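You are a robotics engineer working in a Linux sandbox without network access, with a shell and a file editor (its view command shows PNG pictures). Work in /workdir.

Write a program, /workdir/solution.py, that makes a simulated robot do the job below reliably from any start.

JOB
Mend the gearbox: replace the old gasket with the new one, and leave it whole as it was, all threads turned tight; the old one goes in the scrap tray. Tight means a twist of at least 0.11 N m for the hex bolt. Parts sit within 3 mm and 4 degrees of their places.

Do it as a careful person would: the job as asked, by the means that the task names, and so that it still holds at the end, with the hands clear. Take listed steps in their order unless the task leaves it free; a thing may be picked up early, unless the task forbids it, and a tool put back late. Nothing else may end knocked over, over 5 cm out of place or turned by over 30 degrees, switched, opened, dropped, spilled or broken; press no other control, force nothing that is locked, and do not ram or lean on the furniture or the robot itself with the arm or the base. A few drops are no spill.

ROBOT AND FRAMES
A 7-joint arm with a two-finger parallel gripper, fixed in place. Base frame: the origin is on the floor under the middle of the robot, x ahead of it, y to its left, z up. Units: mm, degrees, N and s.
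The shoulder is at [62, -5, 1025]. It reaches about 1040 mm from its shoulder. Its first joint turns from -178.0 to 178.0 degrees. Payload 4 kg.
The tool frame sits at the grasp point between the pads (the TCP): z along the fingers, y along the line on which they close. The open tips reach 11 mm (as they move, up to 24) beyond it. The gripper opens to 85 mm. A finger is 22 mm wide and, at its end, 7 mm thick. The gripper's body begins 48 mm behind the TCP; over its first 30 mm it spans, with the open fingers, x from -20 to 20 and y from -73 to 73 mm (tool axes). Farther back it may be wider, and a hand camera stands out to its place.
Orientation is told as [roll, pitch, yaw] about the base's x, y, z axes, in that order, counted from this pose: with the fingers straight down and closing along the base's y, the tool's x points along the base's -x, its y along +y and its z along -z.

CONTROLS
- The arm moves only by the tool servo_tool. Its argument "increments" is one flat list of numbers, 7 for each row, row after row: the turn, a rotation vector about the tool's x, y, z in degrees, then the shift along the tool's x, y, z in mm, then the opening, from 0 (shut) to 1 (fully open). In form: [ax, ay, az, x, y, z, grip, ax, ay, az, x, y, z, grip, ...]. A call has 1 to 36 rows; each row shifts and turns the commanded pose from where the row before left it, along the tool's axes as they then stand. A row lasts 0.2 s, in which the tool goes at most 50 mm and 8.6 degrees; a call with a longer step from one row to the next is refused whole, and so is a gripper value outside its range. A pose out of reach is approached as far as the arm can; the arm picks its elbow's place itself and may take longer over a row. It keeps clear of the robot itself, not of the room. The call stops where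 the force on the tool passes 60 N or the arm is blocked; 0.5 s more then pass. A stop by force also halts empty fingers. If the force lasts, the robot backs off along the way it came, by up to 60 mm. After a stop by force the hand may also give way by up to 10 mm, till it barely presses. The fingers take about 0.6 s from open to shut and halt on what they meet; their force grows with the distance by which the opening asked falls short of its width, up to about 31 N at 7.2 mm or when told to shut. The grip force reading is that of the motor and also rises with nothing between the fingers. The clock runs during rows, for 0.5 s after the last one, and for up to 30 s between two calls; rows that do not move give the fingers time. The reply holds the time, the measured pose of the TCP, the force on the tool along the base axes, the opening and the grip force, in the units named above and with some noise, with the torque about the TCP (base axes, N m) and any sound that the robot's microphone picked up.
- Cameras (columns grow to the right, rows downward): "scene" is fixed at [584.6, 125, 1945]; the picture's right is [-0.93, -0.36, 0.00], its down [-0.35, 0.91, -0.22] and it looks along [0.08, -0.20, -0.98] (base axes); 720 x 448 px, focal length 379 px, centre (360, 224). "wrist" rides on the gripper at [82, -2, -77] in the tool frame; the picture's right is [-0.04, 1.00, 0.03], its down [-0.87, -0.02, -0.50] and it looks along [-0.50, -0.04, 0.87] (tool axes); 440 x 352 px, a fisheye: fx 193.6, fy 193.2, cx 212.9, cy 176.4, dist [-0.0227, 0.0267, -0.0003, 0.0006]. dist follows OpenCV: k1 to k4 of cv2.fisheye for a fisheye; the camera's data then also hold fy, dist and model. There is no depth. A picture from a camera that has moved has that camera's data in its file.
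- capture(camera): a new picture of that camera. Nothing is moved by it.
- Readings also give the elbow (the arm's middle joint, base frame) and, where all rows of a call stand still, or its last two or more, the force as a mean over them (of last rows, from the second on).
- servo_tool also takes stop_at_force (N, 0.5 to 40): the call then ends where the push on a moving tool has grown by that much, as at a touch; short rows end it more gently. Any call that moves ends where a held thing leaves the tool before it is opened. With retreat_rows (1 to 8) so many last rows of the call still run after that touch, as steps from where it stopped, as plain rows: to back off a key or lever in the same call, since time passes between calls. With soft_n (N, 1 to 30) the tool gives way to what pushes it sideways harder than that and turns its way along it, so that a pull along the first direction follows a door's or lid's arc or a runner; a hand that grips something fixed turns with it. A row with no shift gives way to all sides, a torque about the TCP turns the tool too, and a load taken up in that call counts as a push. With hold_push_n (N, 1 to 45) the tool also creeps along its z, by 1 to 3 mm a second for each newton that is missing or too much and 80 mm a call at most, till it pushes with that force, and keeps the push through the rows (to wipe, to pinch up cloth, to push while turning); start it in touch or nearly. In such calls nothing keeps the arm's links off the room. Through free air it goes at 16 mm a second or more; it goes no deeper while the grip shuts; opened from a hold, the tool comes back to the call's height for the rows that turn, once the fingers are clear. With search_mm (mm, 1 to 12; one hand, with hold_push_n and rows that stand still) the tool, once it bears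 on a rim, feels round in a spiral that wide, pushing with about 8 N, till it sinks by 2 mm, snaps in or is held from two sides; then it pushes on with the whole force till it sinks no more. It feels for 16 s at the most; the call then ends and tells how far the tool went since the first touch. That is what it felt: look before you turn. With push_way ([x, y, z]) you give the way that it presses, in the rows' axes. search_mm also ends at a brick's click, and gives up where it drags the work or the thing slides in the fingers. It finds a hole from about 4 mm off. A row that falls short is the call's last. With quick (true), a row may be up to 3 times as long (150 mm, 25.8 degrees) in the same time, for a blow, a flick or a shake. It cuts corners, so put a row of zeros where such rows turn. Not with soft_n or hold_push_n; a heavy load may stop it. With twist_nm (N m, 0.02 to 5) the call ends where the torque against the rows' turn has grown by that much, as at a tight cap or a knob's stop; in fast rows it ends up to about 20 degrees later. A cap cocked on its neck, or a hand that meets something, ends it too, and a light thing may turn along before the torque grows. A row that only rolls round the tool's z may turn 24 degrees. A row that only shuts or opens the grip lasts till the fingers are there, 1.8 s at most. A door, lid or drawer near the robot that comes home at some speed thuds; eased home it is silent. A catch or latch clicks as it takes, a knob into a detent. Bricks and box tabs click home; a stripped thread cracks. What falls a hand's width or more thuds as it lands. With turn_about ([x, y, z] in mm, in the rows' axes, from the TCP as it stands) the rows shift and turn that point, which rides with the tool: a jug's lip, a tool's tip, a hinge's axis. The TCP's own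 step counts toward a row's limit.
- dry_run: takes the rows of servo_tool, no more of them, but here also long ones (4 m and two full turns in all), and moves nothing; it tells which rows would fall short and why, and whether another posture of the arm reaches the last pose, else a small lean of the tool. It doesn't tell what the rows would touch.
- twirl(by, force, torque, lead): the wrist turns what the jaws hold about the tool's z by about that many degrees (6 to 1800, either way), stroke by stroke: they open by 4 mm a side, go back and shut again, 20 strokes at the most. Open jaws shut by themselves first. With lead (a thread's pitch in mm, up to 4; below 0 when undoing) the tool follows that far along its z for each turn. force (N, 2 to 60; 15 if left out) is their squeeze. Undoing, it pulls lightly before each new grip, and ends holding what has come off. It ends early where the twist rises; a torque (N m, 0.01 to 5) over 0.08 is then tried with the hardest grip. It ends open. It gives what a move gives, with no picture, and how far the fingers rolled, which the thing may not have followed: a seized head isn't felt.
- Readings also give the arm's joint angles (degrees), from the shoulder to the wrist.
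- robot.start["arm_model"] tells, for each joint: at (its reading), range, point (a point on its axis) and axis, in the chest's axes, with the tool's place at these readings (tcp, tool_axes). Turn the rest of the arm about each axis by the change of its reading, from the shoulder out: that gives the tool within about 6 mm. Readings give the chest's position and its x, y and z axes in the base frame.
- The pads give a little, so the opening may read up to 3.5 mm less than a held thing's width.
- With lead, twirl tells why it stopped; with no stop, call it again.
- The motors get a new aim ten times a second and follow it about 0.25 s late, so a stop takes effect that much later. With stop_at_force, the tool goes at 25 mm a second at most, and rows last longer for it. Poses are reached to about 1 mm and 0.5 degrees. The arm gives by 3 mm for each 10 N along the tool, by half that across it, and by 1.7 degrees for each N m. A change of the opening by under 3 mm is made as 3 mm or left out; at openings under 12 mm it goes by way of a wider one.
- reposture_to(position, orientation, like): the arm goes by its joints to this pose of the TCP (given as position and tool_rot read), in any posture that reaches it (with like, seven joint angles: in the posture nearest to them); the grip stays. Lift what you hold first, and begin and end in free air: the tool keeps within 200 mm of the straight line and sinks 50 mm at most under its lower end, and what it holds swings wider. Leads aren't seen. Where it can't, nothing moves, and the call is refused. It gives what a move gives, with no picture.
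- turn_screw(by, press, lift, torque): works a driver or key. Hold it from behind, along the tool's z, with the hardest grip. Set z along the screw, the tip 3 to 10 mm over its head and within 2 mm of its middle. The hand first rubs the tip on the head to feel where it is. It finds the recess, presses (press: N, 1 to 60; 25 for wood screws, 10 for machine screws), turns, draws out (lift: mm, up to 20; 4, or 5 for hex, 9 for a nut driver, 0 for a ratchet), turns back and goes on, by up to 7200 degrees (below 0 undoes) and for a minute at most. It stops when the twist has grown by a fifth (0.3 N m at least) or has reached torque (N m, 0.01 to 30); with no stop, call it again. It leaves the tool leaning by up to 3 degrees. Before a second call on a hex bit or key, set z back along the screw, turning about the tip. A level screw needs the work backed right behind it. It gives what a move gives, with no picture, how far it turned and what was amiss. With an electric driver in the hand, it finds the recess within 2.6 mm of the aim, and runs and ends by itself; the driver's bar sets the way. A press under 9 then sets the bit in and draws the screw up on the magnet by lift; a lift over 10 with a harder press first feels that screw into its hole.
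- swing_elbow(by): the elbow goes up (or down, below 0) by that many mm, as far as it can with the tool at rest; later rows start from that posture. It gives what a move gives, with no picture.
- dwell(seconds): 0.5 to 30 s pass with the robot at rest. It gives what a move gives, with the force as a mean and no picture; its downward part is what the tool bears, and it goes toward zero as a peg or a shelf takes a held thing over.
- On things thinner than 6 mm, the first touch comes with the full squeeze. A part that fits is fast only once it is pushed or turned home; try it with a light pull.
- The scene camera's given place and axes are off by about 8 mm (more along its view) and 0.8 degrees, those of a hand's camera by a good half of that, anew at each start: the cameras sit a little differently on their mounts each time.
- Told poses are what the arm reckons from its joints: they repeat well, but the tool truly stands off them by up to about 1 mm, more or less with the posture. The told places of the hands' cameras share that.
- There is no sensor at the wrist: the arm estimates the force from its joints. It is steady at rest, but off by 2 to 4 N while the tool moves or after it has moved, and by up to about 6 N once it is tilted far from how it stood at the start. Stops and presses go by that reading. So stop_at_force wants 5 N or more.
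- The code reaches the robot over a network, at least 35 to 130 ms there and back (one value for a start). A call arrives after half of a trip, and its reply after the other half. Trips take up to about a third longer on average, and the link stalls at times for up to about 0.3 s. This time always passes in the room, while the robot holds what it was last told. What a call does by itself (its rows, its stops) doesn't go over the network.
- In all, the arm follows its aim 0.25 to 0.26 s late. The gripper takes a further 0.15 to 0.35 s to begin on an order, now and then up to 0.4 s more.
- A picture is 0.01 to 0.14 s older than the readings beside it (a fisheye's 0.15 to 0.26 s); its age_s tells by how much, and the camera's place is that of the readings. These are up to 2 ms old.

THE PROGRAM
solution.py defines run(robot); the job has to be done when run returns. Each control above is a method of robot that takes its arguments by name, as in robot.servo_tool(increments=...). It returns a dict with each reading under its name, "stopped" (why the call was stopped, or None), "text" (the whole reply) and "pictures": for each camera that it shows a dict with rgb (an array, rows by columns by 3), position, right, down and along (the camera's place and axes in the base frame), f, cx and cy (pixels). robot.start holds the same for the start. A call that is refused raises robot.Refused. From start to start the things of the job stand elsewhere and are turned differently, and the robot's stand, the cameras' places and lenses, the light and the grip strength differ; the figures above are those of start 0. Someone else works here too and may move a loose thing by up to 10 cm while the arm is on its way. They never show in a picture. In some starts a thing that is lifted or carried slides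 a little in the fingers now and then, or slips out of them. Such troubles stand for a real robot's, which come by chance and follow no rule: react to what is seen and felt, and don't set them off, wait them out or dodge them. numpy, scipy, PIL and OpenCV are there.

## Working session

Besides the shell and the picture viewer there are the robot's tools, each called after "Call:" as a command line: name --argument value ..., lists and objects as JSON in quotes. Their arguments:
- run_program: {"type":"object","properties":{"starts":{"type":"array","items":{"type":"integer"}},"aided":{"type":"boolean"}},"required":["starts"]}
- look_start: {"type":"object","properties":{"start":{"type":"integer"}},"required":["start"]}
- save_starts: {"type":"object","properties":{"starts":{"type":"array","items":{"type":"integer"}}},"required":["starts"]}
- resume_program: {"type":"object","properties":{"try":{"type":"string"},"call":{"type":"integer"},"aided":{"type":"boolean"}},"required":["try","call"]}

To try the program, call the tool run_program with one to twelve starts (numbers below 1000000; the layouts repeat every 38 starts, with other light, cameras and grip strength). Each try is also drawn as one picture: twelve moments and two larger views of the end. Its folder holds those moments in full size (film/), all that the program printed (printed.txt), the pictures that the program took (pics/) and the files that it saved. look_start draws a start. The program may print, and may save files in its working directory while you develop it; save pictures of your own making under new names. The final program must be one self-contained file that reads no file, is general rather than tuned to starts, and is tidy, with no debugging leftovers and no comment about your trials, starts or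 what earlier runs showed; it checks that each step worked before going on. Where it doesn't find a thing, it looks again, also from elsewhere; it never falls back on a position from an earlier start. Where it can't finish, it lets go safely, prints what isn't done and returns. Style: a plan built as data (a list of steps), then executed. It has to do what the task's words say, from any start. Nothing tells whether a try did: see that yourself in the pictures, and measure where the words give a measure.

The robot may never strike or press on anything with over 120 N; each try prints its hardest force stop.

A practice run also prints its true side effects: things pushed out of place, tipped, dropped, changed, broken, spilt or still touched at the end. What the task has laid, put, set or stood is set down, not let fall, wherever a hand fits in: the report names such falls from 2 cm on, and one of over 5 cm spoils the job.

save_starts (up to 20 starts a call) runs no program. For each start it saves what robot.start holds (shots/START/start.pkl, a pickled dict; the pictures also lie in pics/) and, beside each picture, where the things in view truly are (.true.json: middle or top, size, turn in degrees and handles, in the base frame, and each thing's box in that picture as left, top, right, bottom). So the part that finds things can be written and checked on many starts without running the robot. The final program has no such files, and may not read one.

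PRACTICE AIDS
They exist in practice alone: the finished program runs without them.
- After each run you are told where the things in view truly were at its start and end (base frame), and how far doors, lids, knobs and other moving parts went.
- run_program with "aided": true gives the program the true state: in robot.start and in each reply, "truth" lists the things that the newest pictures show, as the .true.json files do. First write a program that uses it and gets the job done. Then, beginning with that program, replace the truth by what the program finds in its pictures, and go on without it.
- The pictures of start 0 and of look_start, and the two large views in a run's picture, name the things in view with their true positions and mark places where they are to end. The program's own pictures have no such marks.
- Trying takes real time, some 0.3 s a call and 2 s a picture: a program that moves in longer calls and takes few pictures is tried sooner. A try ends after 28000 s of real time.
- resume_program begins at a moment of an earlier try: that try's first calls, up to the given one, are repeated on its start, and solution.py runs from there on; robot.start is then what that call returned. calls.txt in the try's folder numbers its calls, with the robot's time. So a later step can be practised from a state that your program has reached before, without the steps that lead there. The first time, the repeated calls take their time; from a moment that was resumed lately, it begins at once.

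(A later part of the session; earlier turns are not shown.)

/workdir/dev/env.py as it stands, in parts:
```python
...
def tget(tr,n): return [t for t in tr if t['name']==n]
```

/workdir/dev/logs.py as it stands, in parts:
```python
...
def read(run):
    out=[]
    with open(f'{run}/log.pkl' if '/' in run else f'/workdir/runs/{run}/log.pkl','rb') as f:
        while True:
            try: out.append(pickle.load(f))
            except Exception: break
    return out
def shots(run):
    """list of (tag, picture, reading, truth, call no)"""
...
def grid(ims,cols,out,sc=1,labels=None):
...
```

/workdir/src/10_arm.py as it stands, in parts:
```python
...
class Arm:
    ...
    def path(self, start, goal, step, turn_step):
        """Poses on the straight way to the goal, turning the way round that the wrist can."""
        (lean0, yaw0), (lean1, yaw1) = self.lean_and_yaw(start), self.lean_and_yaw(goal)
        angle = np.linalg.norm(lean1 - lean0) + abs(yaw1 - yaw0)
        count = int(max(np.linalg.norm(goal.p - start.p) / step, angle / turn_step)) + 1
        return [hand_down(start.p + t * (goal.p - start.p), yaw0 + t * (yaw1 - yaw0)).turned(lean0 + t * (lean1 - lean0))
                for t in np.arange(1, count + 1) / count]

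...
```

```bash
cd /workdir && cat src/50_job.py
```

```text
# ---------------------------------------------------------------- seeing, picking and placing

SIGHT = unit([-0.31, -0.035, 0.95])  # in the tool's axes: the middle of what the hand camera sees past the fingers
REST_HEIGHT, TRAY_FLOOR, TRAY_RIM = 17.5, 4.0, 30.0
HEAD_OPENING = 25.0


class HeldFast(Unfinished):
    """A gripped part did not come away."""


class Worker:
    def __init__(self, robot):
        self.arm = Arm(robot)
        self.camera_place = self.arm.pose.inverse().of(robot.start["pictures"]["wrist"]["position"])
        self.mount, self.white = np.zeros(6), np.ones(3)
        self.bench = -np.inf
        self.held = self.grip = self.in_hand = self.refuge = None

    def picture(self):
        picture = self.arm.robot.capture(camera="wrist")["pictures"]["wrist"]
        view = View(picture, self.arm.pose, self.mount, self.white)
        view.hide_gripper(self.arm.width)
        return view

    def aloft(self, pose):
        """The pose, raised so that the hand and its load clear everything on the bench."""
        raised = pose.shifted(UP * max(self.bench + (165 if self.held else 145) - pose.p[2], 0))
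        return self.arm.leaned(raised, raised.p, spare=8)

    def travel(self, goal, opening=None):
        arm = self.arm
        near = apart(arm.aim.p, goal.p) < 15 and arm.aim.shifted(goal.p - arm.aim.p).gap(goal) < 15
        way = [] if near else [self.aloft(arm.aim), self.aloft(goal)]
        stopped = arm.hover(*way, goal, opening=0 if self.held else opening)
        if self.held:
            self.check_hold()
        if stopped:
            raise Unfinished(stopped)

    def feel_top(self, top, force=6):
        """Touch a level face with the shut fingers; returns how much higher it is than the point given."""
        arm = self.arm
        goal = hand_down(top + UP * tip_reach(0), arm.easy_yaw(top))
        self.travel(goal.shifted(UP * 14), 0)
        rise = arm.lower(goal, force, leeway=-6, beyond=8)
        arm.go(goal.shifted(UP * 14))
        return rise

    def look(self, target, yaw=0.0, pitch=0.0, distance=200.0):
        """A picture of a point; a pitch below 0 looks more steeply down on it."""
        hand = hand_down(target, self.arm.easy_yaw(target) + yaw)
        hand = hand.turned(hand.R[:, 1] * pitch)
        hand = self.arm.leaned(hand.freed((0, 1, 2), -self.camera_place - SIGHT * distance), target)
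        self.travel(self.aloft(hand), FULL_OPENING)
        return self.picture()

    def overview(self, sides):
        views = []
        for side in sides:
            hand = hand_down(self.arm.shoulder + [500, side, 65], 180).turned([0, -25, 0])
            self.arm.go(self.aloft(self.arm.aim))
            self.arm.hover(hand, opening=0 if self.held else FULL_OPENING)
            views.append(self.picture())
        return views

    def ever_wider(self, point):
        """Pictures with the area that they cover: round a point, then of the whole bench."""
        yield [self.look(point, yaw, -10, 260) for yaw in (-50, 50)], point, 230
        for side in sorted((-280, 0, 280), key=lambda y: abs(y - point[1])):
            yield self.overview((side - 60, side + 60)), self.arm.shoulder + [640, side, 0], 320

    def find(self, part):
        heights = self.bench + np.array([GASKET_THICKNESS, REST_HEIGHT, 35, HOUSING_HEIGHT * part.size])
        for views, middle, half in self.ever_wider(at_height(part.pose.p, self.bench + 20)):
            if part.sighted(views, part.guesses(views, middle, half, heights), ANY_WAY, 0.3):
                views = [self.look(part.pose.p, yaw) for yaw in (70, -70)]
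                if part.sighted(views, [part.pose], ANY_WAY, needed=0.55):
                    return
        raise Unfinished(f"{part.name} is nowhere to be seen")

    def hand_for(self, part, grip, target):
        """The hand's pose in the part's frame, leaning as little as reach at both ends allows; None if there is none."""
        arm = self.arm
        upright = hand_down(grip.point + UP * (tip_reach(grip.width) - grip.depth), grip.yaw)
        outward = part.pose.R.T @ np.cross(unit(at_height(part.pose.of(grip.point) - arm.shoulder, 0)), UP)
        for angle in np.arange(0.0, 36.0):
            axes = [upright.R[:, 1], -upright.R[:, 1]] + [outward] * int(isinstance(part, Gasket) and angle < 15)
            for axis in axes:
                hand = upright.turned(axis * angle, grip.point).shifted(UP * 0.1 * angle)
                if all(arm.reaches(end @ hand) for end in (part.pose, target)):
                    return hand
        return None

    def pick(self, part, grips, target):
        """Take the part and lift it clear, in a grip that can also set it at the target."""
        for grip in grips:
            hand = self.approach(part, grip, target)
            if hand is not None and self.grasp(part, grip, hand):
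                return
        raise Unfinished(f"{part.name} could not be gripped")

    def approach(self, part, grip, target):
        """Bring the open fingers over the part, following it if it has been moved; returns what hand_for does."""
        for _ in range(3):
            hand, expected = self.hand_for(part, grip, target), part.pose
            if hand is None:
                return None
            self.travel((expected @ hand).shifted(UP * 32), grip.opening)
            if part.sighted([self.picture()], [expected], LEVEL) and part.pose.gap(expected) < 5:
                return hand
            self.find(part)
        raise Unfinished(f"{part.name} is not seen under the hand")

    def grasp(self, part, grip, hand):
        arm, goal = self.arm, part.pose @ hand
        arm.go(goal.shifted(UP * (grip.depth + 10)), step=8)
        gripped = arm.lower(goal, force=6, leeway=1.5, beyond=0) < 2.0 and abs(arm.jaws(0) - grip.width) < grip.play
        if gripped:
            self.held, self.grip, self.in_hand, self.refuge = part, grip, arm.pose.inverse() @ part.pose, part.pose
            stopped = arm.go(goal.shifted(UP * 32), step=4, stop_at_force=15)
            self.check_hold()
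            if not stopped:
                return True
            arm.go(goal, step=2)
            self.release(self.refuge)
            raise HeldFast(f"{part.name} does not come away")
        arm.jaws(grip.opening)
        arm.go(goal.shifted(UP * 32), step=8)
        return False

    def check_hold(self):
        part = self.held
        part.pose = self.arm.pose @ self.in_hand
        if self.arm.width < 2:
            self.held = None
            raise Unfinished(f"{part.name} slipped out of the fingers")

    def measure_hold(self):
        """See how the held part sits in the fingers, between which it may have slid or swung; returns the picture."""
        self.check_hold()
        part, hand, view = self.held, self.arm.pose, self.picture()
        pads = hand.of([0, 0, 18])
        guesses = [part.pose.turned(hand.R[:, 1] * swung, pads).shifted(hand.R @ [across, 0, along])
                   for swung in (0, -8, 8, -16, 16) for along in (0, 6) for across in (0, -6, 6)]
        if not part.sighted([view], guesses, ANY_WAY, 0.2):
            raise Unfinished(f"{part.name} is not seen in the fingers")
        self.in_hand = hand.inverse() @ part.pose
        return view

    def carry(self, target, clearance):
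        """Bring the held part over the target; returns a picture from there."""
        self.travel(self.aloft(target @ self.in_hand.inverse()))
        self.measure_hold()
        self.travel(target.shifted(UP * clearance) @ self.in_hand.inverse())
        return self.measure_hold()

    def set_down(self, target, snug=12.0):
        """Lower the held part onto the target and let go; stopped more than snug above it, feel for its pins first."""
        arm, goal = self.arm, target @ self.in_hand.inverse()
        arm.go(goal.shifted(UP * (arm.aim.p[2] - goal.p[2] - 3)), step=3)
        left = arm.lower(goal, force=6, leeway=2, beyond=6)
        self.check_hold()
        if left > 12:
            arm.go(arm.aim.shifted(UP * 20), step=4)
            raise Unfinished(f"{self.held.name} stopped {left:.0f} mm above its place")
        if left > snug:
            arm.feel_in(push=7)
        self.release(target)

    def release(self, place):
        self.held.pose, self.held = place, None
        self.arm.jaws(self.grip.opening)
        self.arm.hover(self.arm.aim.shifted(UP * 30), step=8)

    def empty_hand(self):
        """After trouble: set what is still held down where it is safe, and open the fingers."""
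        if self.held:
            goal = self.refuge @ self.in_hand.inverse()
            self.arm.hover(self.aloft(self.arm.aim), self.aloft(goal))
            self.arm.lower(goal, force=6, leeway=4, beyond=6)
            self.release(self.refuge)
        elif self.arm.opening == 0:
            self.arm.jaws(HEAD_OPENING)


# ---------------------------------------------------------------- the steps of the job

BOLTS = range(len(BOLT_HOLES))
TORQUE = 0.16  # N m: well over the 0.11 asked, and under what makes the pads slip round the head
TAB_SHOWS = 0.4
MOUNT_FIRMNESS = np.array([0.1, 0.1, 0.1, 1, 1, 1])


class Job(Worker):
    def __init__(self, robot):
        super().__init__(robot)
        self.size, self.seat, self.tray, self.tray_size = 1.03, None, None, None
        self.new_gasket = self.old_gasket = self.cover = None
        self.home = hand_down(self.arm.shoulder + [390, 0, 75], 180)
        self.overviews = []
        self.peel_pushes = iter((20, 28, 36))

    def raise_arm(self):
        """Take up an elbow-up posture with every joint near the middle of its range."""
        try:
            self.arm.reposture(self.home, [0, 15, 0, 80, 0, 85, 0])
        except self.arm.robot.Refused:
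            self.stand_clear()
            raise

    def survey(self):
        """The bench's height and colour, and roughly where the new gasket, the gearbox and the tray are."""
        self.overviews = views = self.overview((-120, 120, 300, -300) if self.overviews else (-120, 120))
        middle = self.arm.shoulder + [660, 0, 0]

        def likeness(z):
            sheets = [view.sample(view.raw, Sheet(at_height(middle, z), 250, 4).points) for view in views[:2]]
            first, second = (np.tanh((cv2.GaussianBlur(s, (0, 0), 1) - cv2.GaussianBlur(s, (0, 0), 4)) / 3) for s in sheets)
            return np.mean(first * second)

        self.bench = max(middle[2] - np.arange(100.0, 400.0, 3.0), key=likeness)
        middle = at_height(middle, self.bench)
        self.white = np.median(views[0].sample(views[0].raw, Sheet(middle, 220, 4).points), axis=(0, 1))
        for view in views:
            view.correct(self.mount, self.white)
        gasket = self.new_gasket = Gasket("the new gasket", self.size, None, green)
        if not gasket.sighted(views, gasket.guesses(views, middle, 600, [self.bench + REST_HEIGHT]), UPRIGHT):
            raise Unfinished("the new gasket is not seen")
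        sheet = Sheet(middle + UP * HOUSING_HEIGHT * self.size, 450, 3)
        self.seat, score = search_outlines(views, self.gearbox_outlines(), sheet, range(0, 180, 3))
        if score < 0.2:
            raise Unfinished("the gearbox is not seen")
        if not self.tray_sighted(views, middle, 600):
            raise Unfinished("the scrap tray is not seen")

    def gearbox_outlines(self):
        return [plate_outline(self.size), seal_outline(self.size), heads_outline(self.size)]

    def tray_sighted(self, views, middle, half):
        sheet = Sheet(at_height(middle, self.bench + TRAY_RIM), half, 2.5)
        for patch in sheet.patches(sheet.spread(views, red)[0] > 0.3, bridge=25)[:4]:
            pose, (length, width) = rectangle(patch)
            if 140 < width <= length < 300 and len(patch) * sheet.cell ** 2 > 0.7 * length * width:
                self.tray, self.tray_size = pose, np.array([length, width])
                return True
        return False

    def calibrate(self):
        """Fit the camera's mount and the parts' size to pictures of the new gasket from several sides."""
        gasket, views, matches = self.new_gasket, [], []
        for yaw, pitch, distance in ((-100, 0, 205), (0, 30, 230), (0, 0, 240), (100, 0, 205)):
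            views.append(self.look(gasket.pose.p, yaw, pitch, distance))
        views += self.overviews
        pose, size, mount = gasket.pose, gasket.size, self.mount
        for view in views:
            if gasket.sighted([view], gasket.guesses([view], pose.p, 130, [pose.p[2]]), UPRIGHT):
                matches += match_outlines([view], [gasket.outline], gasket.pose, 1.5)[0]
        for search in (5, 3, 2, 2):
            fit = least_squares(
                lambda x: np.r_[edge_misses(matches, pose.freed(UPRIGHT, x[:4]), 1 + x[4] / 100, x[5:]), x[5:] * MOUNT_FIRMNESS],
                np.r_[np.zeros(5), mount], loss="soft_l1", f_scale=0.3).x
            pose, size, mount = pose.freed(UPRIGHT, fit[:4]), size * (1 + fit[4] / 100), fit[5:]
            for view in views:
                view.correct(mount, self.white)
            matches = match_outlines(views, [gasket_outline(size, green)], pose, search)[0]
        shares = [np.sum(np.abs(edge_misses([match], pose)) < 0.7) / len(gasket.outline.normals) for match in matches]
        if min(shares[:4]) < 0.6 or max(shares[4:]) < 0.5:
            self.survey()
            raise Unfinished("the pictures of the new gasket do not agree")
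        self.size, self.mount, self.new_gasket = size, mount, Gasket(gasket.name, size, pose, green)

    def measure_gearbox(self):
        """The gasket's seat, from the base plate, the shaft seal and the bolts; the old tab tells which way round it is."""
        size, outlines = self.size, self.gearbox_outlines()
        old = self.old_gasket = Gasket("the old gasket", size, None, rusty)
        views = [self.look(self.seat.of(UP * COVER_HEIGHT), yaw, pitch, 170)
                 for yaw, pitch in ((90, 5), (0, 25), (0, -5), (-90, 5))]
        rough, _ = search_outlines(views, outlines, Sheet(self.seat.p, 170, 2), range(0, 180, 2))
        ways = [rough.turned(UP * angle, rough.of(BOSS * size)) for angle in (0, 180)]
        seat, share = fit_outlines(views, outlines, max(ways, key=lambda way: old.tab_shows(views, way)), UPRIGHT)
        if share < 0.4:
            self.survey()
            raise Unfinished("the gearbox is not seen clearly")
        rise = self.feel_top(seat.of(BOSS * size))
        if abs(rise) > 5:
            raise Unfinished("the cover is not felt where it is seen")
        self.seat = old.pose = seat.shifted(UP * rise)
        self.bench = self.seat.p[2] - HOUSING_HEIGHT * size
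        self.cover = Cover("the cover", size, self.seat)

    def head_top(self, n):
        return self.seat.of(self.size * (BOLT_HOLES[n] + UP * HEAD_TOP))

    def to_head(self, n, rise, yaw):
        """Bring the open fingers round the head of a bolt that stands this far above tight."""
        top = self.head_top(n) + UP * rise
        goal = hand_down(top + UP * (tip_reach(HEAD_WIDTH) - 6), self.arm.easy_yaw(top) + yaw)
        self.travel(goal.shifted(UP * 18), HEAD_OPENING)
        if self.arm.lower(goal, force=7, leeway=1.5, beyond=0) > 2.5:
            raise Unfinished(f"the fingers do not get round the head of bolt {n + 1}")

    def leave_head(self):
        self.arm.jaws(HEAD_OPENING)
        self.arm.go(self.arm.aim.shifted(UP * 18))

    def spin_bolt(self, n, way, strokes):
        for _ in range(strokes):
            if self.arm.spin(way, HEAD_OPENING):
                raise Unfinished(f"the hand was stopped in turning bolt {n + 1}")

    def undo_bolt(self, n, rise=0.0, strokes=7):
        """Turn a bolt off its thread; it stays in its hole in the cover."""
        self.to_head(n, rise, -STROKE / 2)
        for count in (strokes, 1, 1):
            self.spin_bolt(n, -1, count)
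            free = self.arm.tug(HEAD_OPENING) < 1.5
            if free:
                break
        self.leave_head()
        if not free:
            raise Unfinished(f"bolt {n + 1} does not come off its thread")

    def free_place(self):
        """The nearest place for the cover on the bare bench behind the gearbox."""
        outward = unit(at_height(self.seat.p - self.arm.shoulder, 0))
        middle = at_height(self.seat.p + 150 * outward, self.bench)
        view, sheet = self.look(middle, 0, -20, 300), Sheet(middle, 330, 3)
        rgb = np.log(cv2.GaussianBlur(view.sample(view.rgb, sheet.points), (0, 0), 1) + 6)
        free = (np.ptp(rgb, axis=-1) < 0.28) & (rgb.mean(-1) > np.log(0.4 * self.white.mean()))
        free &= (view.sample(view.valid, sheet.points) > 0.9) & ((sheet.points - self.seat.p) @ outward > -40)
        free &= (np.abs(self.seat.inverse().of(sheet.points)[..., :2]) > self.size * np.array(PLATE_HALVES)).any(-1)
        room = ndimage.distance_transform_edt(np.pad(free, 1))[1:-1, 1:-1] * sheet.cell
        if room.max() < 80:
            raise Unfinished("there is no room for the cover on the bench")
        places = sheet.points[room >= min(room.max(), 95)]
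        place = places[apart(places, self.arm.shoulder).argmin()]
        return Pose.level(place, bearing(place - self.arm.shoulder))

    def find_tray(self):
        """Returns the pictures that show it."""
        for views, middle, half in self.ever_wider(self.tray.p):
            if self.tray_sighted(views, middle, half):
                return views
        raise Unfinished("the scrap tray is not seen")

    def tray_is_below(self, view):
        """Whether what shows of the tray's place, past the held part, is still all tray."""
        edge = 1.08 * self.old_gasket.outline.rims[0]
        view.hide(self.held.pose.of([edge, edge + UP * self.held.height]))
        points = self.tray.of(Sheet(np.zeros(3), 1, 0.02).points * [*(self.tray_size / 2 - 10), 0])
        seen = view.sample(view.valid, points) > 0.9
        return np.mean(view.sample(view.image(red), points)[seen] > 0.3) > 0.85

    def in_tray(self, skew=0.0):
        """The pose of a gasket that lies in the middle of the tray, turned by skew from its length."""
        yaw = self.seat.yaw + wrap(self.tray.yaw - self.seat.yaw, 180) + skew
        edge = Pose.level(np.zeros(3), yaw - self.tray.yaw).of(self.old_gasket.outline.rims[0])
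        middle = self.tray.of(-(edge.min(0) + edge.max(0)) / 2)
        return Pose.level(at_height(middle, self.bench + TRAY_FLOOR + GASKET_THICKNESS), yaw)

    def pick_cover(self, target):
        try:
            self.pick(self.cover, self.cover.grips(), target)
        except HeldFast:
            for n in BOLTS:
                self.undo_bolt(n, THREAD_DEPTH - 1, strokes=1)
            raise

    def take_cover_off(self):
        self.find_tray()
        self.move_cover_aside(self.free_place())

    def move_cover_aside(self, place):
        cover = self.cover
        self.pick_cover(place)
        self.refuge = place
        for _ in range(3):
            self.travel(self.aloft(self.arm.aim))
            if self.old_gasket.tab_shows([self.measure_hold()], cover.pose) < TAB_SHOWS:
                break
            self.peel_into_tray(next(self.peel_pushes, 40))
        self.carry(place, 22)
        self.set_down(place)
        if not cover.sighted([self.picture()], [place], LEVEL):
            self.find(cover)

    def peel_into_tray(self, push):
        """Lever a clinging gasket off the held cover by pressing its tab on the tray's floor."""
        arm = self.arm
        for skew, tilt in product((0, -20, 20, -40, 40), (12, 16, 20, 25)):
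            flat = self.in_tray(skew)
            tilted = flat.turned(flat.R[:, 0] * tilt, flat.of(self.size * TAB_END))
            if arm.reaches(tilted @ self.in_hand.inverse()):
                break
        if not self.tray_is_below(self.carry(tilted, 42)):
            raise Unfinished("the scrap tray is no longer where it was")
        goal = tilted @ self.in_hand.inverse()
        arm.go(goal.shifted(UP * 38), goal.shifted(UP * 6), step=4, stop_at_force=10)
        arm.go(goal.shifted(-UP * push), step=1.5, stop_at_force=push)
        arm.hover(goal.shifted(UP * 42), step=2.5)

    def old_gasket_is_scrapped(self):
        gasket, views = self.old_gasket, self.find_tray()
        guesses = gasket.guesses(views, self.tray.p, 170, [self.in_tray().p[2]])
        if not gasket.sighted(views, guesses, ANY_WAY, 0.3, needed=0.7):
            return False
        edge = self.tray.inverse().of(gasket.pose.of(gasket.outline.rims[0]))
        return (np.abs(edge[:, :2]) < self.tray_size / 2).all()

    def scrap_old_gasket(self):
        gasket = self.old_gasket
        if self.old_gasket_is_scrapped():
            return
        self.find(self.cover)
        if gasket.tab_shows([self.look(self.cover.pose.p)], self.cover.pose) > TAB_SHOWS:
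            self.move_cover_aside(self.cover.pose)
        else:
            place = self.in_tray()
            self.pick(gasket, gasket.grips(True), place)
            if not self.tray_is_below(self.carry(place, 35)):
                self.find_tray()
                place = self.in_tray()
                self.carry(place, 35)
            self.set_down(place)
        if not self.old_gasket_is_scrapped():
            raise Unfinished("the old gasket is not seen in the tray")

    def lay_new_gasket(self):
        gasket = self.new_gasket
        self.pick(gasket, gasket.grips(gasket.pose.p[2] > self.bench + 35), self.seat)
        self.carry(self.seat, 18)
        self.set_down(self.seat, snug=7)
        views = [self.look(self.seat.p, yaw, 0, 180) for yaw in (50, -50)]
        if not gasket.sighted(views, [self.seat], ANY_WAY) or gasket.pose.gap(self.seat) > 4 or gasket.pose.tilt > 1.5:
            raise Unfinished("the new gasket does not lie flat on its seat")

    def refit_cover(self):
        self.pick_cover(self.seat)
        self.carry(self.seat, 22)
        self.set_down(self.seat, snug=3.5)
        views = [self.look(self.seat.of(UP * COVER_HEIGHT), yaw, 0, 170) for yaw in (70, -70)]
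        if not self.cover.sighted(views, [self.seat], ANY_WAY) or self.cover.pose.gap(self.seat) > 8:
            raise Unfinished("the cover is not seen on its seat")
        if self.feel_top(self.seat.of(BOSS * self.size), force=12) > 1.8:
            raise Unfinished("the cover does not go down on its pins")

    def screw_in_bolt(self, n):
        self.to_head(n, THREAD_DEPTH, STROKE / 2)
        self.spin_bolt(n, 1, 6)
        self.leave_head()

    def tighten_bolt(self, n):
        self.to_head(n, 0.5, 0)
        tight = any("rose to the torque" in self.arm.twirl(by=720, force=30, torque=TORQUE, lead=PITCH) for _ in range(2))
        self.leave_head()
        if not tight:
            raise Unfinished(f"bolt {n + 1} does not come tight")
        if abs(self.feel_top(self.head_top(n))) > 2:
            raise Unfinished(f"the head of bolt {n + 1} is not down on the cover")

    def inspect(self):
        if self.new_gasket.tab_shows([self.look(self.seat.p, 90, 0, 180)], self.seat) < TAB_SHOWS:
            raise Unfinished("the new gasket's tab is not seen under the cover")
        if not self.old_gasket_is_scrapped():
            raise Unfinished("the old gasket is not seen in the tray")

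    def stand_clear(self):
        self.travel(self.home)


PLAN = [
    ("raise the arm", Job.raise_arm),
    ("find the things on the bench", Job.survey),
    ("calibrate the hand camera", Job.calibrate),
    ("measure the gearbox", Job.measure_gearbox),
    *[(f"undo bolt {n + 1}", Job.undo_bolt, n) for n in BOLTS],
    ("take the cover off", Job.take_cover_off),
    ("put the old gasket in the scrap tray", Job.scrap_old_gasket),
    ("lay the new gasket on the housing", Job.lay_new_gasket),
    ("put the cover back", Job.refit_cover),
    *[(f"screw bolt {n + 1} in", Job.screw_in_bolt, n) for n in BOLTS],
    *[(f"tighten bolt {n + 1}", Job.tighten_bolt, n) for n in BOLTS],
    ("inspect the work", Job.inspect),
    ("take the hand away", Job.stand_clear),
]
ATTEMPTS = 3


def attempt(job, title, action, *arguments):
    """Whether the step got done, in a few attempts that each begin with an empty hand."""
    for _ in range(ATTEMPTS):
        try:
            job.empty_hand()
            action(job, *arguments)
            return True
        except (Unfinished, job.arm.robot.Refused) as trouble:
            print(f"Trouble with the step '{title}': {trouble}")
    return False


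def run(robot):
    job = Job(robot)
    for number, step in enumerate(PLAN):
        if not attempt(job, *step):
            attempt(job, *PLAN[-1])
            print("Not done: " + "; ".join(title for title, *_ in PLAN[number:-1] or [step]))
            return
    print("The gearbox is mended.")
```

```bash
cd /workdir && cat dev/mk.sh dev/logger.py dev/res.py dev/trace.py dev/env.py; cat tmp/t8.py; ls; ls runs 2>/dev/null | tail -30
```

```text
#!/bin/bash
# mk.sh [experiment.py]: build solution.py with the logger
cd /workdir; cat src/*.py "$@" dev/logger.py > solution.py; python3 -c "import solution"


# ---- development wrapper
import pickle as _pk, time as _tm
class _Log:
    def __init__(s,robot):
        s._r=robot; s.start=dict(robot.start); s.Refused=robot.Refused; s.f=open('log.pkl','wb'); s.truth={}; s.n=0
        if 'arm_model' not in s.start:
            s.start.update(robot.dwell(seconds=0.5)); s.start['pictures']=robot.capture(camera='wrist')['pictures']; s.n=2
            s.start['arm_model']=dict(point=[[62,-5,0],[62,-5,0],[0,0,0],[62,-5,420.9],[0,0,0],[62,-5,735.3]],tcp=[62,-5,735.3+309.5])
        if 'wrist' not in s.start.get('pictures',{}): s.start['pictures']=robot.capture(camera='wrist')['pictures']; s.n+=1
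        _pk.dump(('start',{},s.start),s.f); s._t(s.start)
    def _t(s,r):
        d={}
        for t in r.get('truth',[]): d.setdefault(t['name'],[]).append(t)
        s.truth.update(d)
    def __getattr__(s,name):
        fn=getattr(s._r,name)
        def call(**kw):
            r=fn(**kw); s.n+=1; _pk.dump((name,kw,r),s.f); s.f.flush(); s._t(r); return r
        return call
    def mark(s,tag): _pk.dump(('mark',{},tag),s.f)
    def note(s,**kw): _pk.dump(('note',kw,{}),s.f); s.f.flush()
def _P(p): return None if p is None else (p.p.tolist(),p.R.tolist())
def _state(j):
    return dict(mount=list(map(float,j.mount)),white=list(map(float,j.white)),bench=None if j.bench is None else float(j.bench),size=float(j.size),seat=_P(j.seat),tray=_P(j.tray),
                tray_size=None if j.tray_size is None else list(map(float,j.tray_size)),parts=[_P(p.pose) if p else None for p in (j.new_gasket,j.old_gasket,j.cover)],opening=float(j.arm.opening))
_run=run
_RESUME=globals().get('_RESUME')
def run(robot):
    global PLAN
    L=_Log(robot)
    def step(i,title,fn):
        def f(job,*a):
            if _RESUME and job.seat is None:
                S=_RESUME[1]; Q=lambda p:Pose(np.array(p[0]),np.array(p[1])); P=[Q(p) for p in S['parts']]
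                job.mount,job.white,job.bench,job.size,job.seat,job.tray=np.array(S['mount']),np.array(S['white']),S['bench'],S['size'],Q(S['seat']),Q(S['tray'])
                job.new_gasket=Gasket('the new gasket',job.size,P[0],green); job.old_gasket=Gasket('the old gasket',job.size,P[1],rusty); job.cover=Cover('the cover',job.size,P[2])
                job.cover.seat=job.seat; job.tray_size=np.array(S['tray_size']); job.arm.opening=S['opening']
                if '_hook' in globals(): _hook(job,L)
            L.note(kind='step',i=i,title=title,state=_state(job),n=L.n+(_RESUME[3] if _RESUME else 0)); L.mark(title)
            try: return fn(job,*a)
            except Exception as e: L.note(kind='trouble',text=repr(e)); raise
        return f
    PLAN=[(t,step(i,t,fn),*a) for i,(t,fn,*a) in enumerate(PLAN)]
    if _RESUME: PLAN=PLAN[_RESUME[0]:_RESUME[2]]
    if '_ONLY' in globals(): PLAN=[PLAN[i] for i in _ONLY]
    for cls in (Part,):
        def wrapfit(old):
            def fit(self,views,pose,free,*a,**k):
                q,sh=old(self,views,pose,free,*a,**k); L.note(kind='fit',name=self.name,size=float(self.size),guess=_P(pose),pose=_P(q),share=float(sh),views=len(views),free=len(list(free))); return q,sh
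            return fit
        cls.fit=wrapfit(cls.fit)
    for cls,nm in ((Arm,'lower'),(Arm,'tug'),(Gasket,'tab_shows'),(Job,'tray_is_below'),(Worker,'feel_top'),(Job,'old_gasket_is_scrapped'),(Job,'tray_sighted')):
        def wrapl(old,nm):
            def f(self,*a,**k):
                r=old(self,*a,**k); L.note(kind=nm,left=float(r)); return r
            return f
        setattr(cls,nm,wrapl(getattr(cls,nm),nm))
    _run(L)
"""res.py RUN step_index [end_index]: writes tmp/res.py with the job's state at that step"""
exec(open('/workdir/dev/env.py').read())
run,i=sys.argv[1],int(sys.argv[2]); end=int(sys.argv[3]) if len(sys.argv)>3 else 99
kw=[kw for n,kw,r in read(run) if n=='note' and kw['kind']=='step' and kw['i']==i][0]
open('/workdir/tmp/res.py','w').write(f"\n_RESUME=({i},{kw['state']!r},{end},{kw['n']})\n")
print(kw['title'],'call',kw['n'])
"""trace.py RUN [step substring] [-q]: compact trace; -q only notes"""
exec(open('/workdir/dev/env.py').read())
Q=lambda p:Pose(np.array(p[0]),np.array(p[1]))
def true_pose(tr,name,near,s):
    key={'the new gasket':'new gasket','the old gasket':'old gasket','the cover':'side cover'}.get(name,'hex bolt')
    T=tget(tr or [],key)
    if not T: return None,None
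    t=min(T,key=lambda t:apart(t['centre'],near))
    return t,{'side cover':np.array([5.75,3.2,19.9])*s,'hex bolt':UP*21*s}.get(key,np.array([5.5,-8.3,-.75])*s)
def trace(run,sel='',quiet=False):
    on=False;n=0;tr=None;last=None
    for name,kw,r in read(run):
        if name in('mark','start'): continue
        if name=='note':
            if kw['kind']=='step':
                on=any(x in kw['title'] for x in sel.split('|'))
                if on: print('##',kw['i'],kw['title'],'@',kw['n'])
            elif not on: pass
            elif kw['kind']=='fit':
                q=Q(kw['pose']); t,c=true_pose(tr,kw['name'],q.p,kw['size'])
                print('    fit',kw['name'],'v%d f%d sh %.2f moved %.1f tilt %.1f'%(kw['views'],kw['free'],kw['share'],q.gap(Q(kw['guess'])),q.tilt),*(('err',np.round(q.of(c)-t['centre'],1),'%.1f'%wrap(q.yaw-t['yaw'],60 if 'bolt' in kw['name'] else 360),'ttilt',t['tilt']) if t else (np.round(q.p),)))
            else: print('    ',*[round(v,1) if isinstance(v,float) else v for v in kw.values()])
            continue
        n+=1
        if name=='capture':
            tr=r.get('truth')
            if on and not quiet:
                T=[t for t in tr or [] if t['name'] in('hex bolt','side cover','new gasket','old gasket')]
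                T=sorted(T,key=lambda t:np.linalg.norm(np.array(t['centre'])-last['position']))[:2]
                print(n,'cap',*[(t['name'][:5],[int(v) for v in t['centre']],int(t['yaw']),t['tilt']) for t in T])
        else:
            last=r
            if on and not quiet: print(n,name[:5],r['t'],r['position'],np.round(r['tool_rot']).astype(int),'F',np.round(r['contact_force']).astype(int),'w',r['width'],(r['stopped'] or '')[:60],r.get('fingers rolled',''),r.get('sound',''))
if __name__=='__main__':
    a=[x for x in sys.argv[1:] if x!='-q']; trace(a[0],a[1] if len(a)>1 else '','-q' in sys.argv)
import sys,time,glob; sys.path.insert(0,'/workdir/dev')
from logs import *
for f in sorted(glob.glob('/workdir/src/*.py')): exec(open(f).read())
np.set_printoptions(precision=2,suppress=True,linewidth=170)
def handof(rd): return Pose(np.array(rd['position']),Rotation.from_euler('xyz',rd['tool_rot'],degrees=True).as_matrix()@FINGERS_DOWN)
def mk(pic,rd,**k):
    v=View(pic,handof(rd),**k); v.hide_gripper(rd['width']); return v
def draw(v,pts,sc=2,img=None):
    im=np.uint8(np.clip(v.rgb if img is None else np.dstack([img]*3),0,255)*(0.6+0.4*v.valid[...,None])); im=cv2.resize(im,None,fx=sc,fy=sc,interpolation=cv2.INTER_CUBIC)
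    for p in (v.pixels(pts)+.5)*sc-.5:
        if 0<=p[0]<im.shape[1]-1 and 0<=p[1]<im.shape[0]-1: im[int(round(p[1])),int(round(p[0]))]=(255,0,255)
    return im
def tget(tr,n): return [t for t in tr if t['name']==n]
exec(open('/workdir/dev/env.py').read())
for run in sys.argv[1:]:
    n=0; line=''
    print(run)
    for name,kw,r in read(run):
        if name=='mark':
            if line: print(line)
            line=r+': '; continue
        if name in('start','note'): continue
        n+=1
        if name=='servo_tool':
            rows=np.array(kw['increments']).reshape(-1,7)
            if len(rows)==16 and rows[1,6]==0 and abs(rows[1,2])==20: line+=' [%d w%.1f T%.2f dz%.1f]'%(n,r['width'],r['ft_torque'][2],r['position'][2]-last['position'][2])
        if name=='twirl': line+=' {%s %s dz%.1f w%.1f}'%((r['stopped'] or '')[:28],r.get('fingers rolled'),r['position'][2]-last['position'][2],r['width'])
        if r.get('sound'): line+=' <%s>'%r['sound']
        if name!='capture': last=r
    print(line)
dev
old1
old2
pics
runs
shots
solution.py
src
start0
tmp
029_start37
030_start30
031_start30
032_start30
033_start13
034_start11
034_start13
034_start22
034_start30
035_start13
036_start13
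037_start22
038_start12
038_start13
038_start14
038_start22
038_start33
038_start37
039_start33
040_start33
041_start33
042_start33
043_start15
043_start16
043_start17
043_start18
043_start19
043_start23
043_start25
043_start37
```

```bash
cd /workdir && cat dev/logs.py; cat > tmp/t11.py <<'E'
exec(open('/workdir/dev/env.py').read())
for run in sys.argv[1:]:
    print(run)
    for name,kw,r in read(run):
        if name=='twirl': print('  ',r['stopped'],'|',r.get('fingers rolled'),r['ft_torque'],r.get('sound'))
E
python3 tmp/t11.py 043_start16 043_start17 043_start18 043_start19; python3 tmp/t8.py 043_start16 | grep -E "screw|tight"; python3 tmp/t8.py 043_start17 | grep -E "screw|tight"; ls runs/043_start16; cat runs/043_start16/printed.txt | tail -30
```

```text
import pickle,sys,cv2,numpy as np,glob
def read(run):
    out=[]
    with open(f'{run}/log.pkl' if '/' in run else f'/workdir/runs/{run}/log.pkl','rb') as f:
        while True:
            try: out.append(pickle.load(f))
            except Exception: break
    return out
def shots(run):
    """list of (tag, picture, reading, truth, call no)"""
    out=[];tag='';last=None;n=0
    for name,kw,r in read(run):
        if name=='mark': tag=r; continue
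        if name=='note': continue
        if name!='start': n+=1
        if 'position' in r: last=r
        if name=='capture': out.append((tag,list(r['pictures'].values())[0],last,r.get('truth'),n))
    return out
def grid(ims,cols,out,sc=1,labels=None):
    ims=[cv2.resize(np.ascontiguousarray(i if i.ndim==3 else np.dstack([i]*3)),None,fx=sc,fy=sc,interpolation=cv2.INTER_CUBIC if sc>=1 else cv2.INTER_AREA) for i in ims]
    if labels:
        for i,l in zip(ims,labels): cv2.putText(i,str(l),(3,14),0,0.5,(255,255,0),1)
    h=max(i.shape[0] for i in ims);w=max(i.shape[1] for i in ims)
    ims=[cv2.copyMakeBorder(i,0,h-i.shape[0],0,w-i.shape[1],0) for i in ims]
    while len(ims)%cols: ims.append(ims[0]*0)
    cv2.imwrite(out,np.vstack([np.hstack(ims[i:i+cols]) for i in range(0,len(ims),cols)])[...,::-1])
043_start16
   the twist at the wrist rose to the torque asked for | 42.0 [-0.09, -0.04, 0.03] None
   the twist at the wrist rose to the torque asked for | 32.0 [0.28, -0.18, 0.08] None
   the twist at the wrist rose to the torque asked for | 42.0 [0.14, -0.04, 0.0] None
   the twist at the wrist rose to the torque asked for | 61.0 [-0.15, -0.17, 0.09] None
043_start17
   the twist at the wrist rose to the torque asked for | 393.0 [-0.06, 0.46, -0.13] None
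   the twist at the wrist rose to the torque asked for | 403.0 [0.03, 0.21, -0.16] None
   the twist at the wrist rose to the torque asked for | 444.0 [0.07, 0.18, -0.1] None
   the twist at the wrist rose to the torque asked for | 403.0 [0.13, 0.32, 0.06] None
043_start18
   the twist at the wrist rose to the torque asked for | 37.0 [-0.05, 0.27, -0.13] None
   the twist at the wrist rose to the torque asked for | 1.0 [0.12, 0.23, -0.07] None
   the twist at the wrist rose to the torque asked for | 21.0 [-0.08, 0.13, -0.07] None
   the twist at the wrist rose to the torque asked for | 2.0 [0.21, 0.22, -0.07] None
043_start19
   the twist at the wrist rose to the torque asked for | 151.0 [0.15, 0.01, 0.16] None
   the twist at the wrist rose to the torque asked for | 181.0 [0.13, 0.13, 0.06] None
   the twist at the wrist rose to the torque asked for | 173.0 [0.28, -0.01, 0.27] None
   the twist at the wrist rose to the torque asked for | 191.0 [0.06, 0.35, 0.17] None
screw bolt 1 in:  [219 w12.4 T0.01 dz-1.0] [221 w12.4 T0.11 dz-1.8] [223 w12.4 T0.10 dz-2.5] [225 w12.4 T0.05 dz-1.9] [227 w12.4 T0.03 dz-2.5] [229 w12.4 T-0.02 dz-2.2]
screw bolt 2 in:  [235 w12.4 T-0.02 dz-1.9] [237 w12.4 T0.07 dz-2.5] [239 w12.4 T-0.01 dz-2.1] [241 w12.4 T-0.12 dz-2.4] [243 w12.4 T0.12 dz-3.4] [245 w12.4 T0.04 dz-1.4]
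screw bolt 3 in:  [251 w12.4 T-0.02 dz-1.8] [253 w12.4 T0.07 dz-1.3] [255 w12.4 T0.02 dz-2.1] [257 w12.4 T0.01 dz-2.1] [259 w12.4 T0.15 dz-1.4] [261 w12.4 T0.01 dz-1.9]
screw bolt 4 in:  [267 w12.4 T0.13 dz-2.1] [269 w12.4 T0.07 dz-2.1] [271 w12.4 T0.16 dz-2.2] [273 w12.4 T0.10 dz-3.2] [275 w12.4 T0.03 dz-2.5] [277 w12.4 T-0.01 dz-2.7]
tighten bolt 1:  {the twist at the wrist rose  42.0 dz-0.3 w21.2}
tighten bolt 2:  {the twist at the wrist rose  32.0 dz0.4 w21.2}
tighten bolt 3:  {the twist at the wrist rose  42.0 dz0.1 w21.2}
tighten bolt 4:  {the twist at the wrist rose  61.0 dz-0.6 w21.2}
screw bolt 1 in:  [238 w14.1 T0.07 dz-0.8] [240 w14.1 T0.03 dz-1.0] [242 w12.5 T-0.14 dz-1.2] [244 w12.5 T-0.09 dz-0.9] [246 w12.5 T-0.08 dz-0.4] [248 w12.5 T-0.04 dz-1.0]
screw bolt 2 in:  [254 w12.5 T0.02 dz-0.9] [256 w12.5 T0.01 dz-1.2] [258 w12.5 T-0.06 dz-1.4] [260 w12.5 T-0.08 dz-0.7] [262 w12.5 T0.01 dz-1.0] [264 w12.5 T-0.02 dz-1.0]
screw bolt 3 in:  [270 w12.5 T0.05 dz-1.1] [272 w12.5 T-0.11 dz-0.2] [274 w12.5 T-0.15 dz-0.7] [276 w12.5 T-0.02 dz-0.5] [278 w12.5 T-0.04 dz-1.1] [280 w12.5 T-0.02 dz-1.1]
screw bolt 4 in:  [286 w12.5 T-0.05 dz-0.5] [288 w12.5 T-0.01 dz-1.0] [290 w12.5 T-0.06 dz-0.9] [292 w12.5 T-0.08 dz-0.5] [294 w12.5 T0.05 dz-1.1] [296 w12.5 T0.03 dz-1.1]
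tighten bolt 1:  {the twist at the wrist rose  393.0 dz-0.3 w21.1}
tighten bolt 2:  {the twist at the wrist rose  403.0 dz-1.0 w21.1}
tighten bolt 3:  {the twist at the wrist rose  444.0 dz-0.6 w21.1}
tighten bolt 4:  {the twist at the wrist rose  403.0 dz-1.2 w21.1}
calls.txt
film
film.png
log.pkl
pics
printed.txt
solution.py
The gearbox is mended.
```

```bash
cd /workdir && cat > tmp/t12.py <<'E'
exec(open('/workdir/dev/env.py').read())
for run in sys.argv[1:]:
    print(run)
    S=shots(run)
    first=[s for s in S if s[0]=='measure the gearbox'][0]; last=[s for s in S if s[0]=='inspect the work'][0]
    for s in (first,last):
        for t in sorted(tget(s[3],'hex bolt'),key=lambda t:t['centre'][1]): print('  ',{k:v for k,v in t.items() if k not in('box','name','size')})
        print('  ',[(t['centre'],t['yaw']) for t in tget(s[3],'side cover')])
E
python3 tmp/t12.py 043_start16 043_start17 043_start18; python3 - <<'E'
import sys; sys.path.insert(0,'/workdir/dev')
from logs import *
for name,kw,r in read('043_start18'):
    if name=='twirl': print(r['text']); print(list(r.keys())); break
E
python3 dev/trace.py 043_start16 'screw bolt 2'
```

```text
043_start16
   {'centre': [634.0, -140.0, 875.0], 'yaw': 84.0, 'tilt': 0, 'foot_top_z': [854.0, 896.0]}
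   {'centre': [708.0, -136.0, 876.0], 'yaw': 42.0, 'tilt': 0, 'foot_top_z': [855.0, 897.0]}
   {'centre': [623.0, -23.0, 876.0], 'yaw': -169.0, 'tilt': 0, 'foot_top_z': [855.0, 897.0]}
   {'centre': [707.0, -18.0, 875.0], 'yaw': -87.0, 'tilt': 0, 'foot_top_z': [854.0, 896.0]}
   [([672.0, -84.0, 883.0], -87.0)]
   {'centre': [634.0, -140.0, 875.0], 'yaw': 71.0, 'tilt': 0, 'foot_top_z': [854.0, 896.0]}
   {'centre': [708.0, -136.0, 875.0], 'yaw': -6.0, 'tilt': 0, 'foot_top_z': [854.0, 896.0]}
   {'centre': [623.0, -23.0, 875.0], 'yaw': -75.0, 'tilt': 0, 'foot_top_z': [854.0, 896.0]}
   {'centre': [707.0, -18.0, 875.0], 'yaw': -115.0, 'tilt': 0, 'foot_top_z': [854.0, 896.0]}
   [([672.0, -84.0, 883.0], -87.0)]
043_start17
   {'centre': [585.0, -87.0, 859.0], 'yaw': -91.0, 'tilt': 0, 'foot_top_z': [838.0, 880.0]}
   {'centre': [511.0, -86.0, 861.0], 'yaw': 107.0, 'tilt': 0, 'foot_top_z': [840.0, 882.0]}
   {'centre': [592.0, 30.0, 860.0], 'yaw': 120.0, 'tilt': 0, 'foot_top_z': [839.0, 881.0]}
   {'centre': [508.0, 32.0, 859.0], 'yaw': -91.0, 'tilt': 0, 'foot_top_z': [838.0, 880.0]}
   [([552.0, -33.0, 867.0], -91.0)]
   {'centre': [585.0, -87.0, 859.0], 'yaw': 142.0, 'tilt': 0, 'foot_top_z': [838.0, 880.0]}
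   {'centre': [511.0, -86.0, 859.0], 'yaw': 47.0, 'tilt': 0, 'foot_top_z': [838.0, 880.0]}
   {'centre': [592.0, 30.0, 859.0], 'yaw': 20.0, 'tilt': 0, 'foot_top_z': [838.0, 880.0]}
   {'centre': [508.0, 32.0, 859.0], 'yaw': -72.0, 'tilt': 0, 'foot_top_z': [838.0, 880.0]}
   [([552.0, -33.0, 867.0], -91.0)]
043_start18
   {'centre': [615.0, -177.0, 861.0], 'yaw': 50.0, 'tilt': 0, 'foot_top_z': [840.0, 881.0]}
   {'centre': [688.0, -176.0, 861.0], 'yaw': 143.0, 'tilt': 0, 'foot_top_z': [840.0, 881.0]}
   {'centre': [693.0, -61.0, 861.0], 'yaw': -58.0, 'tilt': 0, 'foot_top_z': [841.0, 882.0]}
   {'centre': [610.0, -61.0, 861.0], 'yaw': -30.0, 'tilt': 0, 'foot_top_z': [841.0, 882.0]}
   [([655.0, -124.0, 868.0], -90.0)]
   {'centre': [615.0, -177.0, 860.0], 'yaw': -10.0, 'tilt': 0, 'foot_top_z': [839.0, 881.0]}
   {'centre': [688.0, -176.0, 860.0], 'yaw': 145.0, 'tilt': 0, 'foot_top_z': [839.0, 881.0]}
   {'centre': [693.0, -61.0, 860.0], 'yaw': 16.0, 'tilt': 0, 'foot_top_z': [839.0, 881.0]}
   {'centre': [610.0, -61.0, 860.0], 'yaw': -9.0, 'tilt': 0, 'foot_top_z': [839.0, 881.0]}
   [([655.0, -124.0, 868.0], -90.0)]
t: 999.6
position: [692.2, -60.6, 898.0]
tool_rot: [0.2, 0.1, 135.1]
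contact_force: [0.8, 0.3, -0.7]
mean force: [0.68, 0.27, -0.72]
ft_torque: [-0.05, 0.27, -0.13]
width: 21.1
gripper_force: 0.1
joint angles: [-17.7, 55.8, -33.7, 51.6, 28.1, 79.1, -53.5]
elbow: [388.0, -111.1, 1264.0]
chest position: [0.1, -0.1, 1024.8]
chest axes: [[1.0, 0.0, 0.0], [0.0, 1.0, 0.0], [0.0, 0.0, 1.0]]
fingers rolled: 37.0
strokes: 2
stopped: the twist at the wrist rose to the torque asked for
['stopped', 'text', 't', 'position', 'tool_rot', 'contact_force', 'mean force', 'ft_torque', 'width', 'gripper_force', 'joint angles', 'elbow', 'chest position', 'chest axes', 'fingers rolled', 'strokes', 'truth', 'pictures']
## 13 screw bolt 2 in @ 232
233 servo 757.2 [634.8, -138.3, 937.2] [  0   0 -44] F [-1  0  2] w 25.2   
234 servo 760.2 [635.5, -138.5, 919.5] [  0   0 -44] F [-1  0  2] w 25.2   
     lower -0.2
235 servo 765.9 [634.5, -139.2, 917.6] [ 0  0 16] F [-6 -3  2] w 12.4   
236 servo 771.9 [634.5, -138.7, 919.1] [  0   0 -44] F [-2  1  2] w 25.2   
237 servo 777.5 [633.9, -139.3, 916.6] [ 0  0 16] F [-7 -3  1] w 12.4   
238 servo 784.0 [635.3, -138.6, 917.6] [  0   0 -44] F [-1  0  2] w 25.2   
239 servo 789.8 [634.3, -139.3, 915.5] [ 0  0 16] F [-6 -4  1] w 12.4   
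240 servo 795.4 [634.8, -139.1, 916.7] [  0   0 -43] F [-1 -1  1] w 25.2   
241 servo 800.9 [634.2, -139.3, 914.3] [ 0  0 16] F [-6 -2  2] w 12.4   
242 servo 806.4 [635.7, -139.4, 916.5] [  0   0 -44] F [-2  0  2] w 25.2   
243 servo 812.0 [633.9, -139.5, 913.1] [ 0  0 16] F [-5 -4  1] w 12.4   
244 servo 817.5 [635.2, -139.2, 914.4] [  0   0 -44] F [-2  0  1] w 25.2   
245 servo 823.0 [634.7, -139.1, 913.0] [ 0  0 16] F [-6 -2  2] w 12.4   
246 servo 828.6 [635.6, -139.4, 913.5] [  0   0 -44] F [0 0 0] w 25.2   
247 servo 829.4 [635.1, -138.8, 913.3] [  0   0 -44] F [0 0 2] w 25.2   
248 servo 830.3 [635.1, -138.0, 931.9] [  0   0 -44] F [-1 -1  1] w 25.2   
```

```bash
cd /workdir && cat > tmp/t13.py <<'E'
exec(open('/workdir/dev/env.py').read())
import os,pickle
runs=[os.path.basename(r) for r in sorted(glob.glob('runs/0[34]*')) if os.path.basename(r)[:3] in('034','038','043')]
D=[]
for run in runs:
    L=read(run); st=[kw['state'] for n,kw,r in L if n=='note' and kw['kind']=='step' and kw['i']>=8]
    if not st: continue
    st=st[-1]; S=shots(run)
    e=[s for s in S if s[0]=='take the cover off'][:2]; f=[s for s in S if s[0].startswith('put the old')][:2]; g=[s for s in S if s[0].startswith('inspect')][1:3]
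    D.append((run,st,e,f,g))
pickle.dump(D,open('tmp/trays.pkl','wb'))
grid([d[3][0][1]['rgb'][60:290,90:340] for d in D if d[3]],6,'tmp/a.png',1,[d[0][4:] for d in D if d[3]])
E
python3 tmp/t13.py
```

```text
(no output)
```

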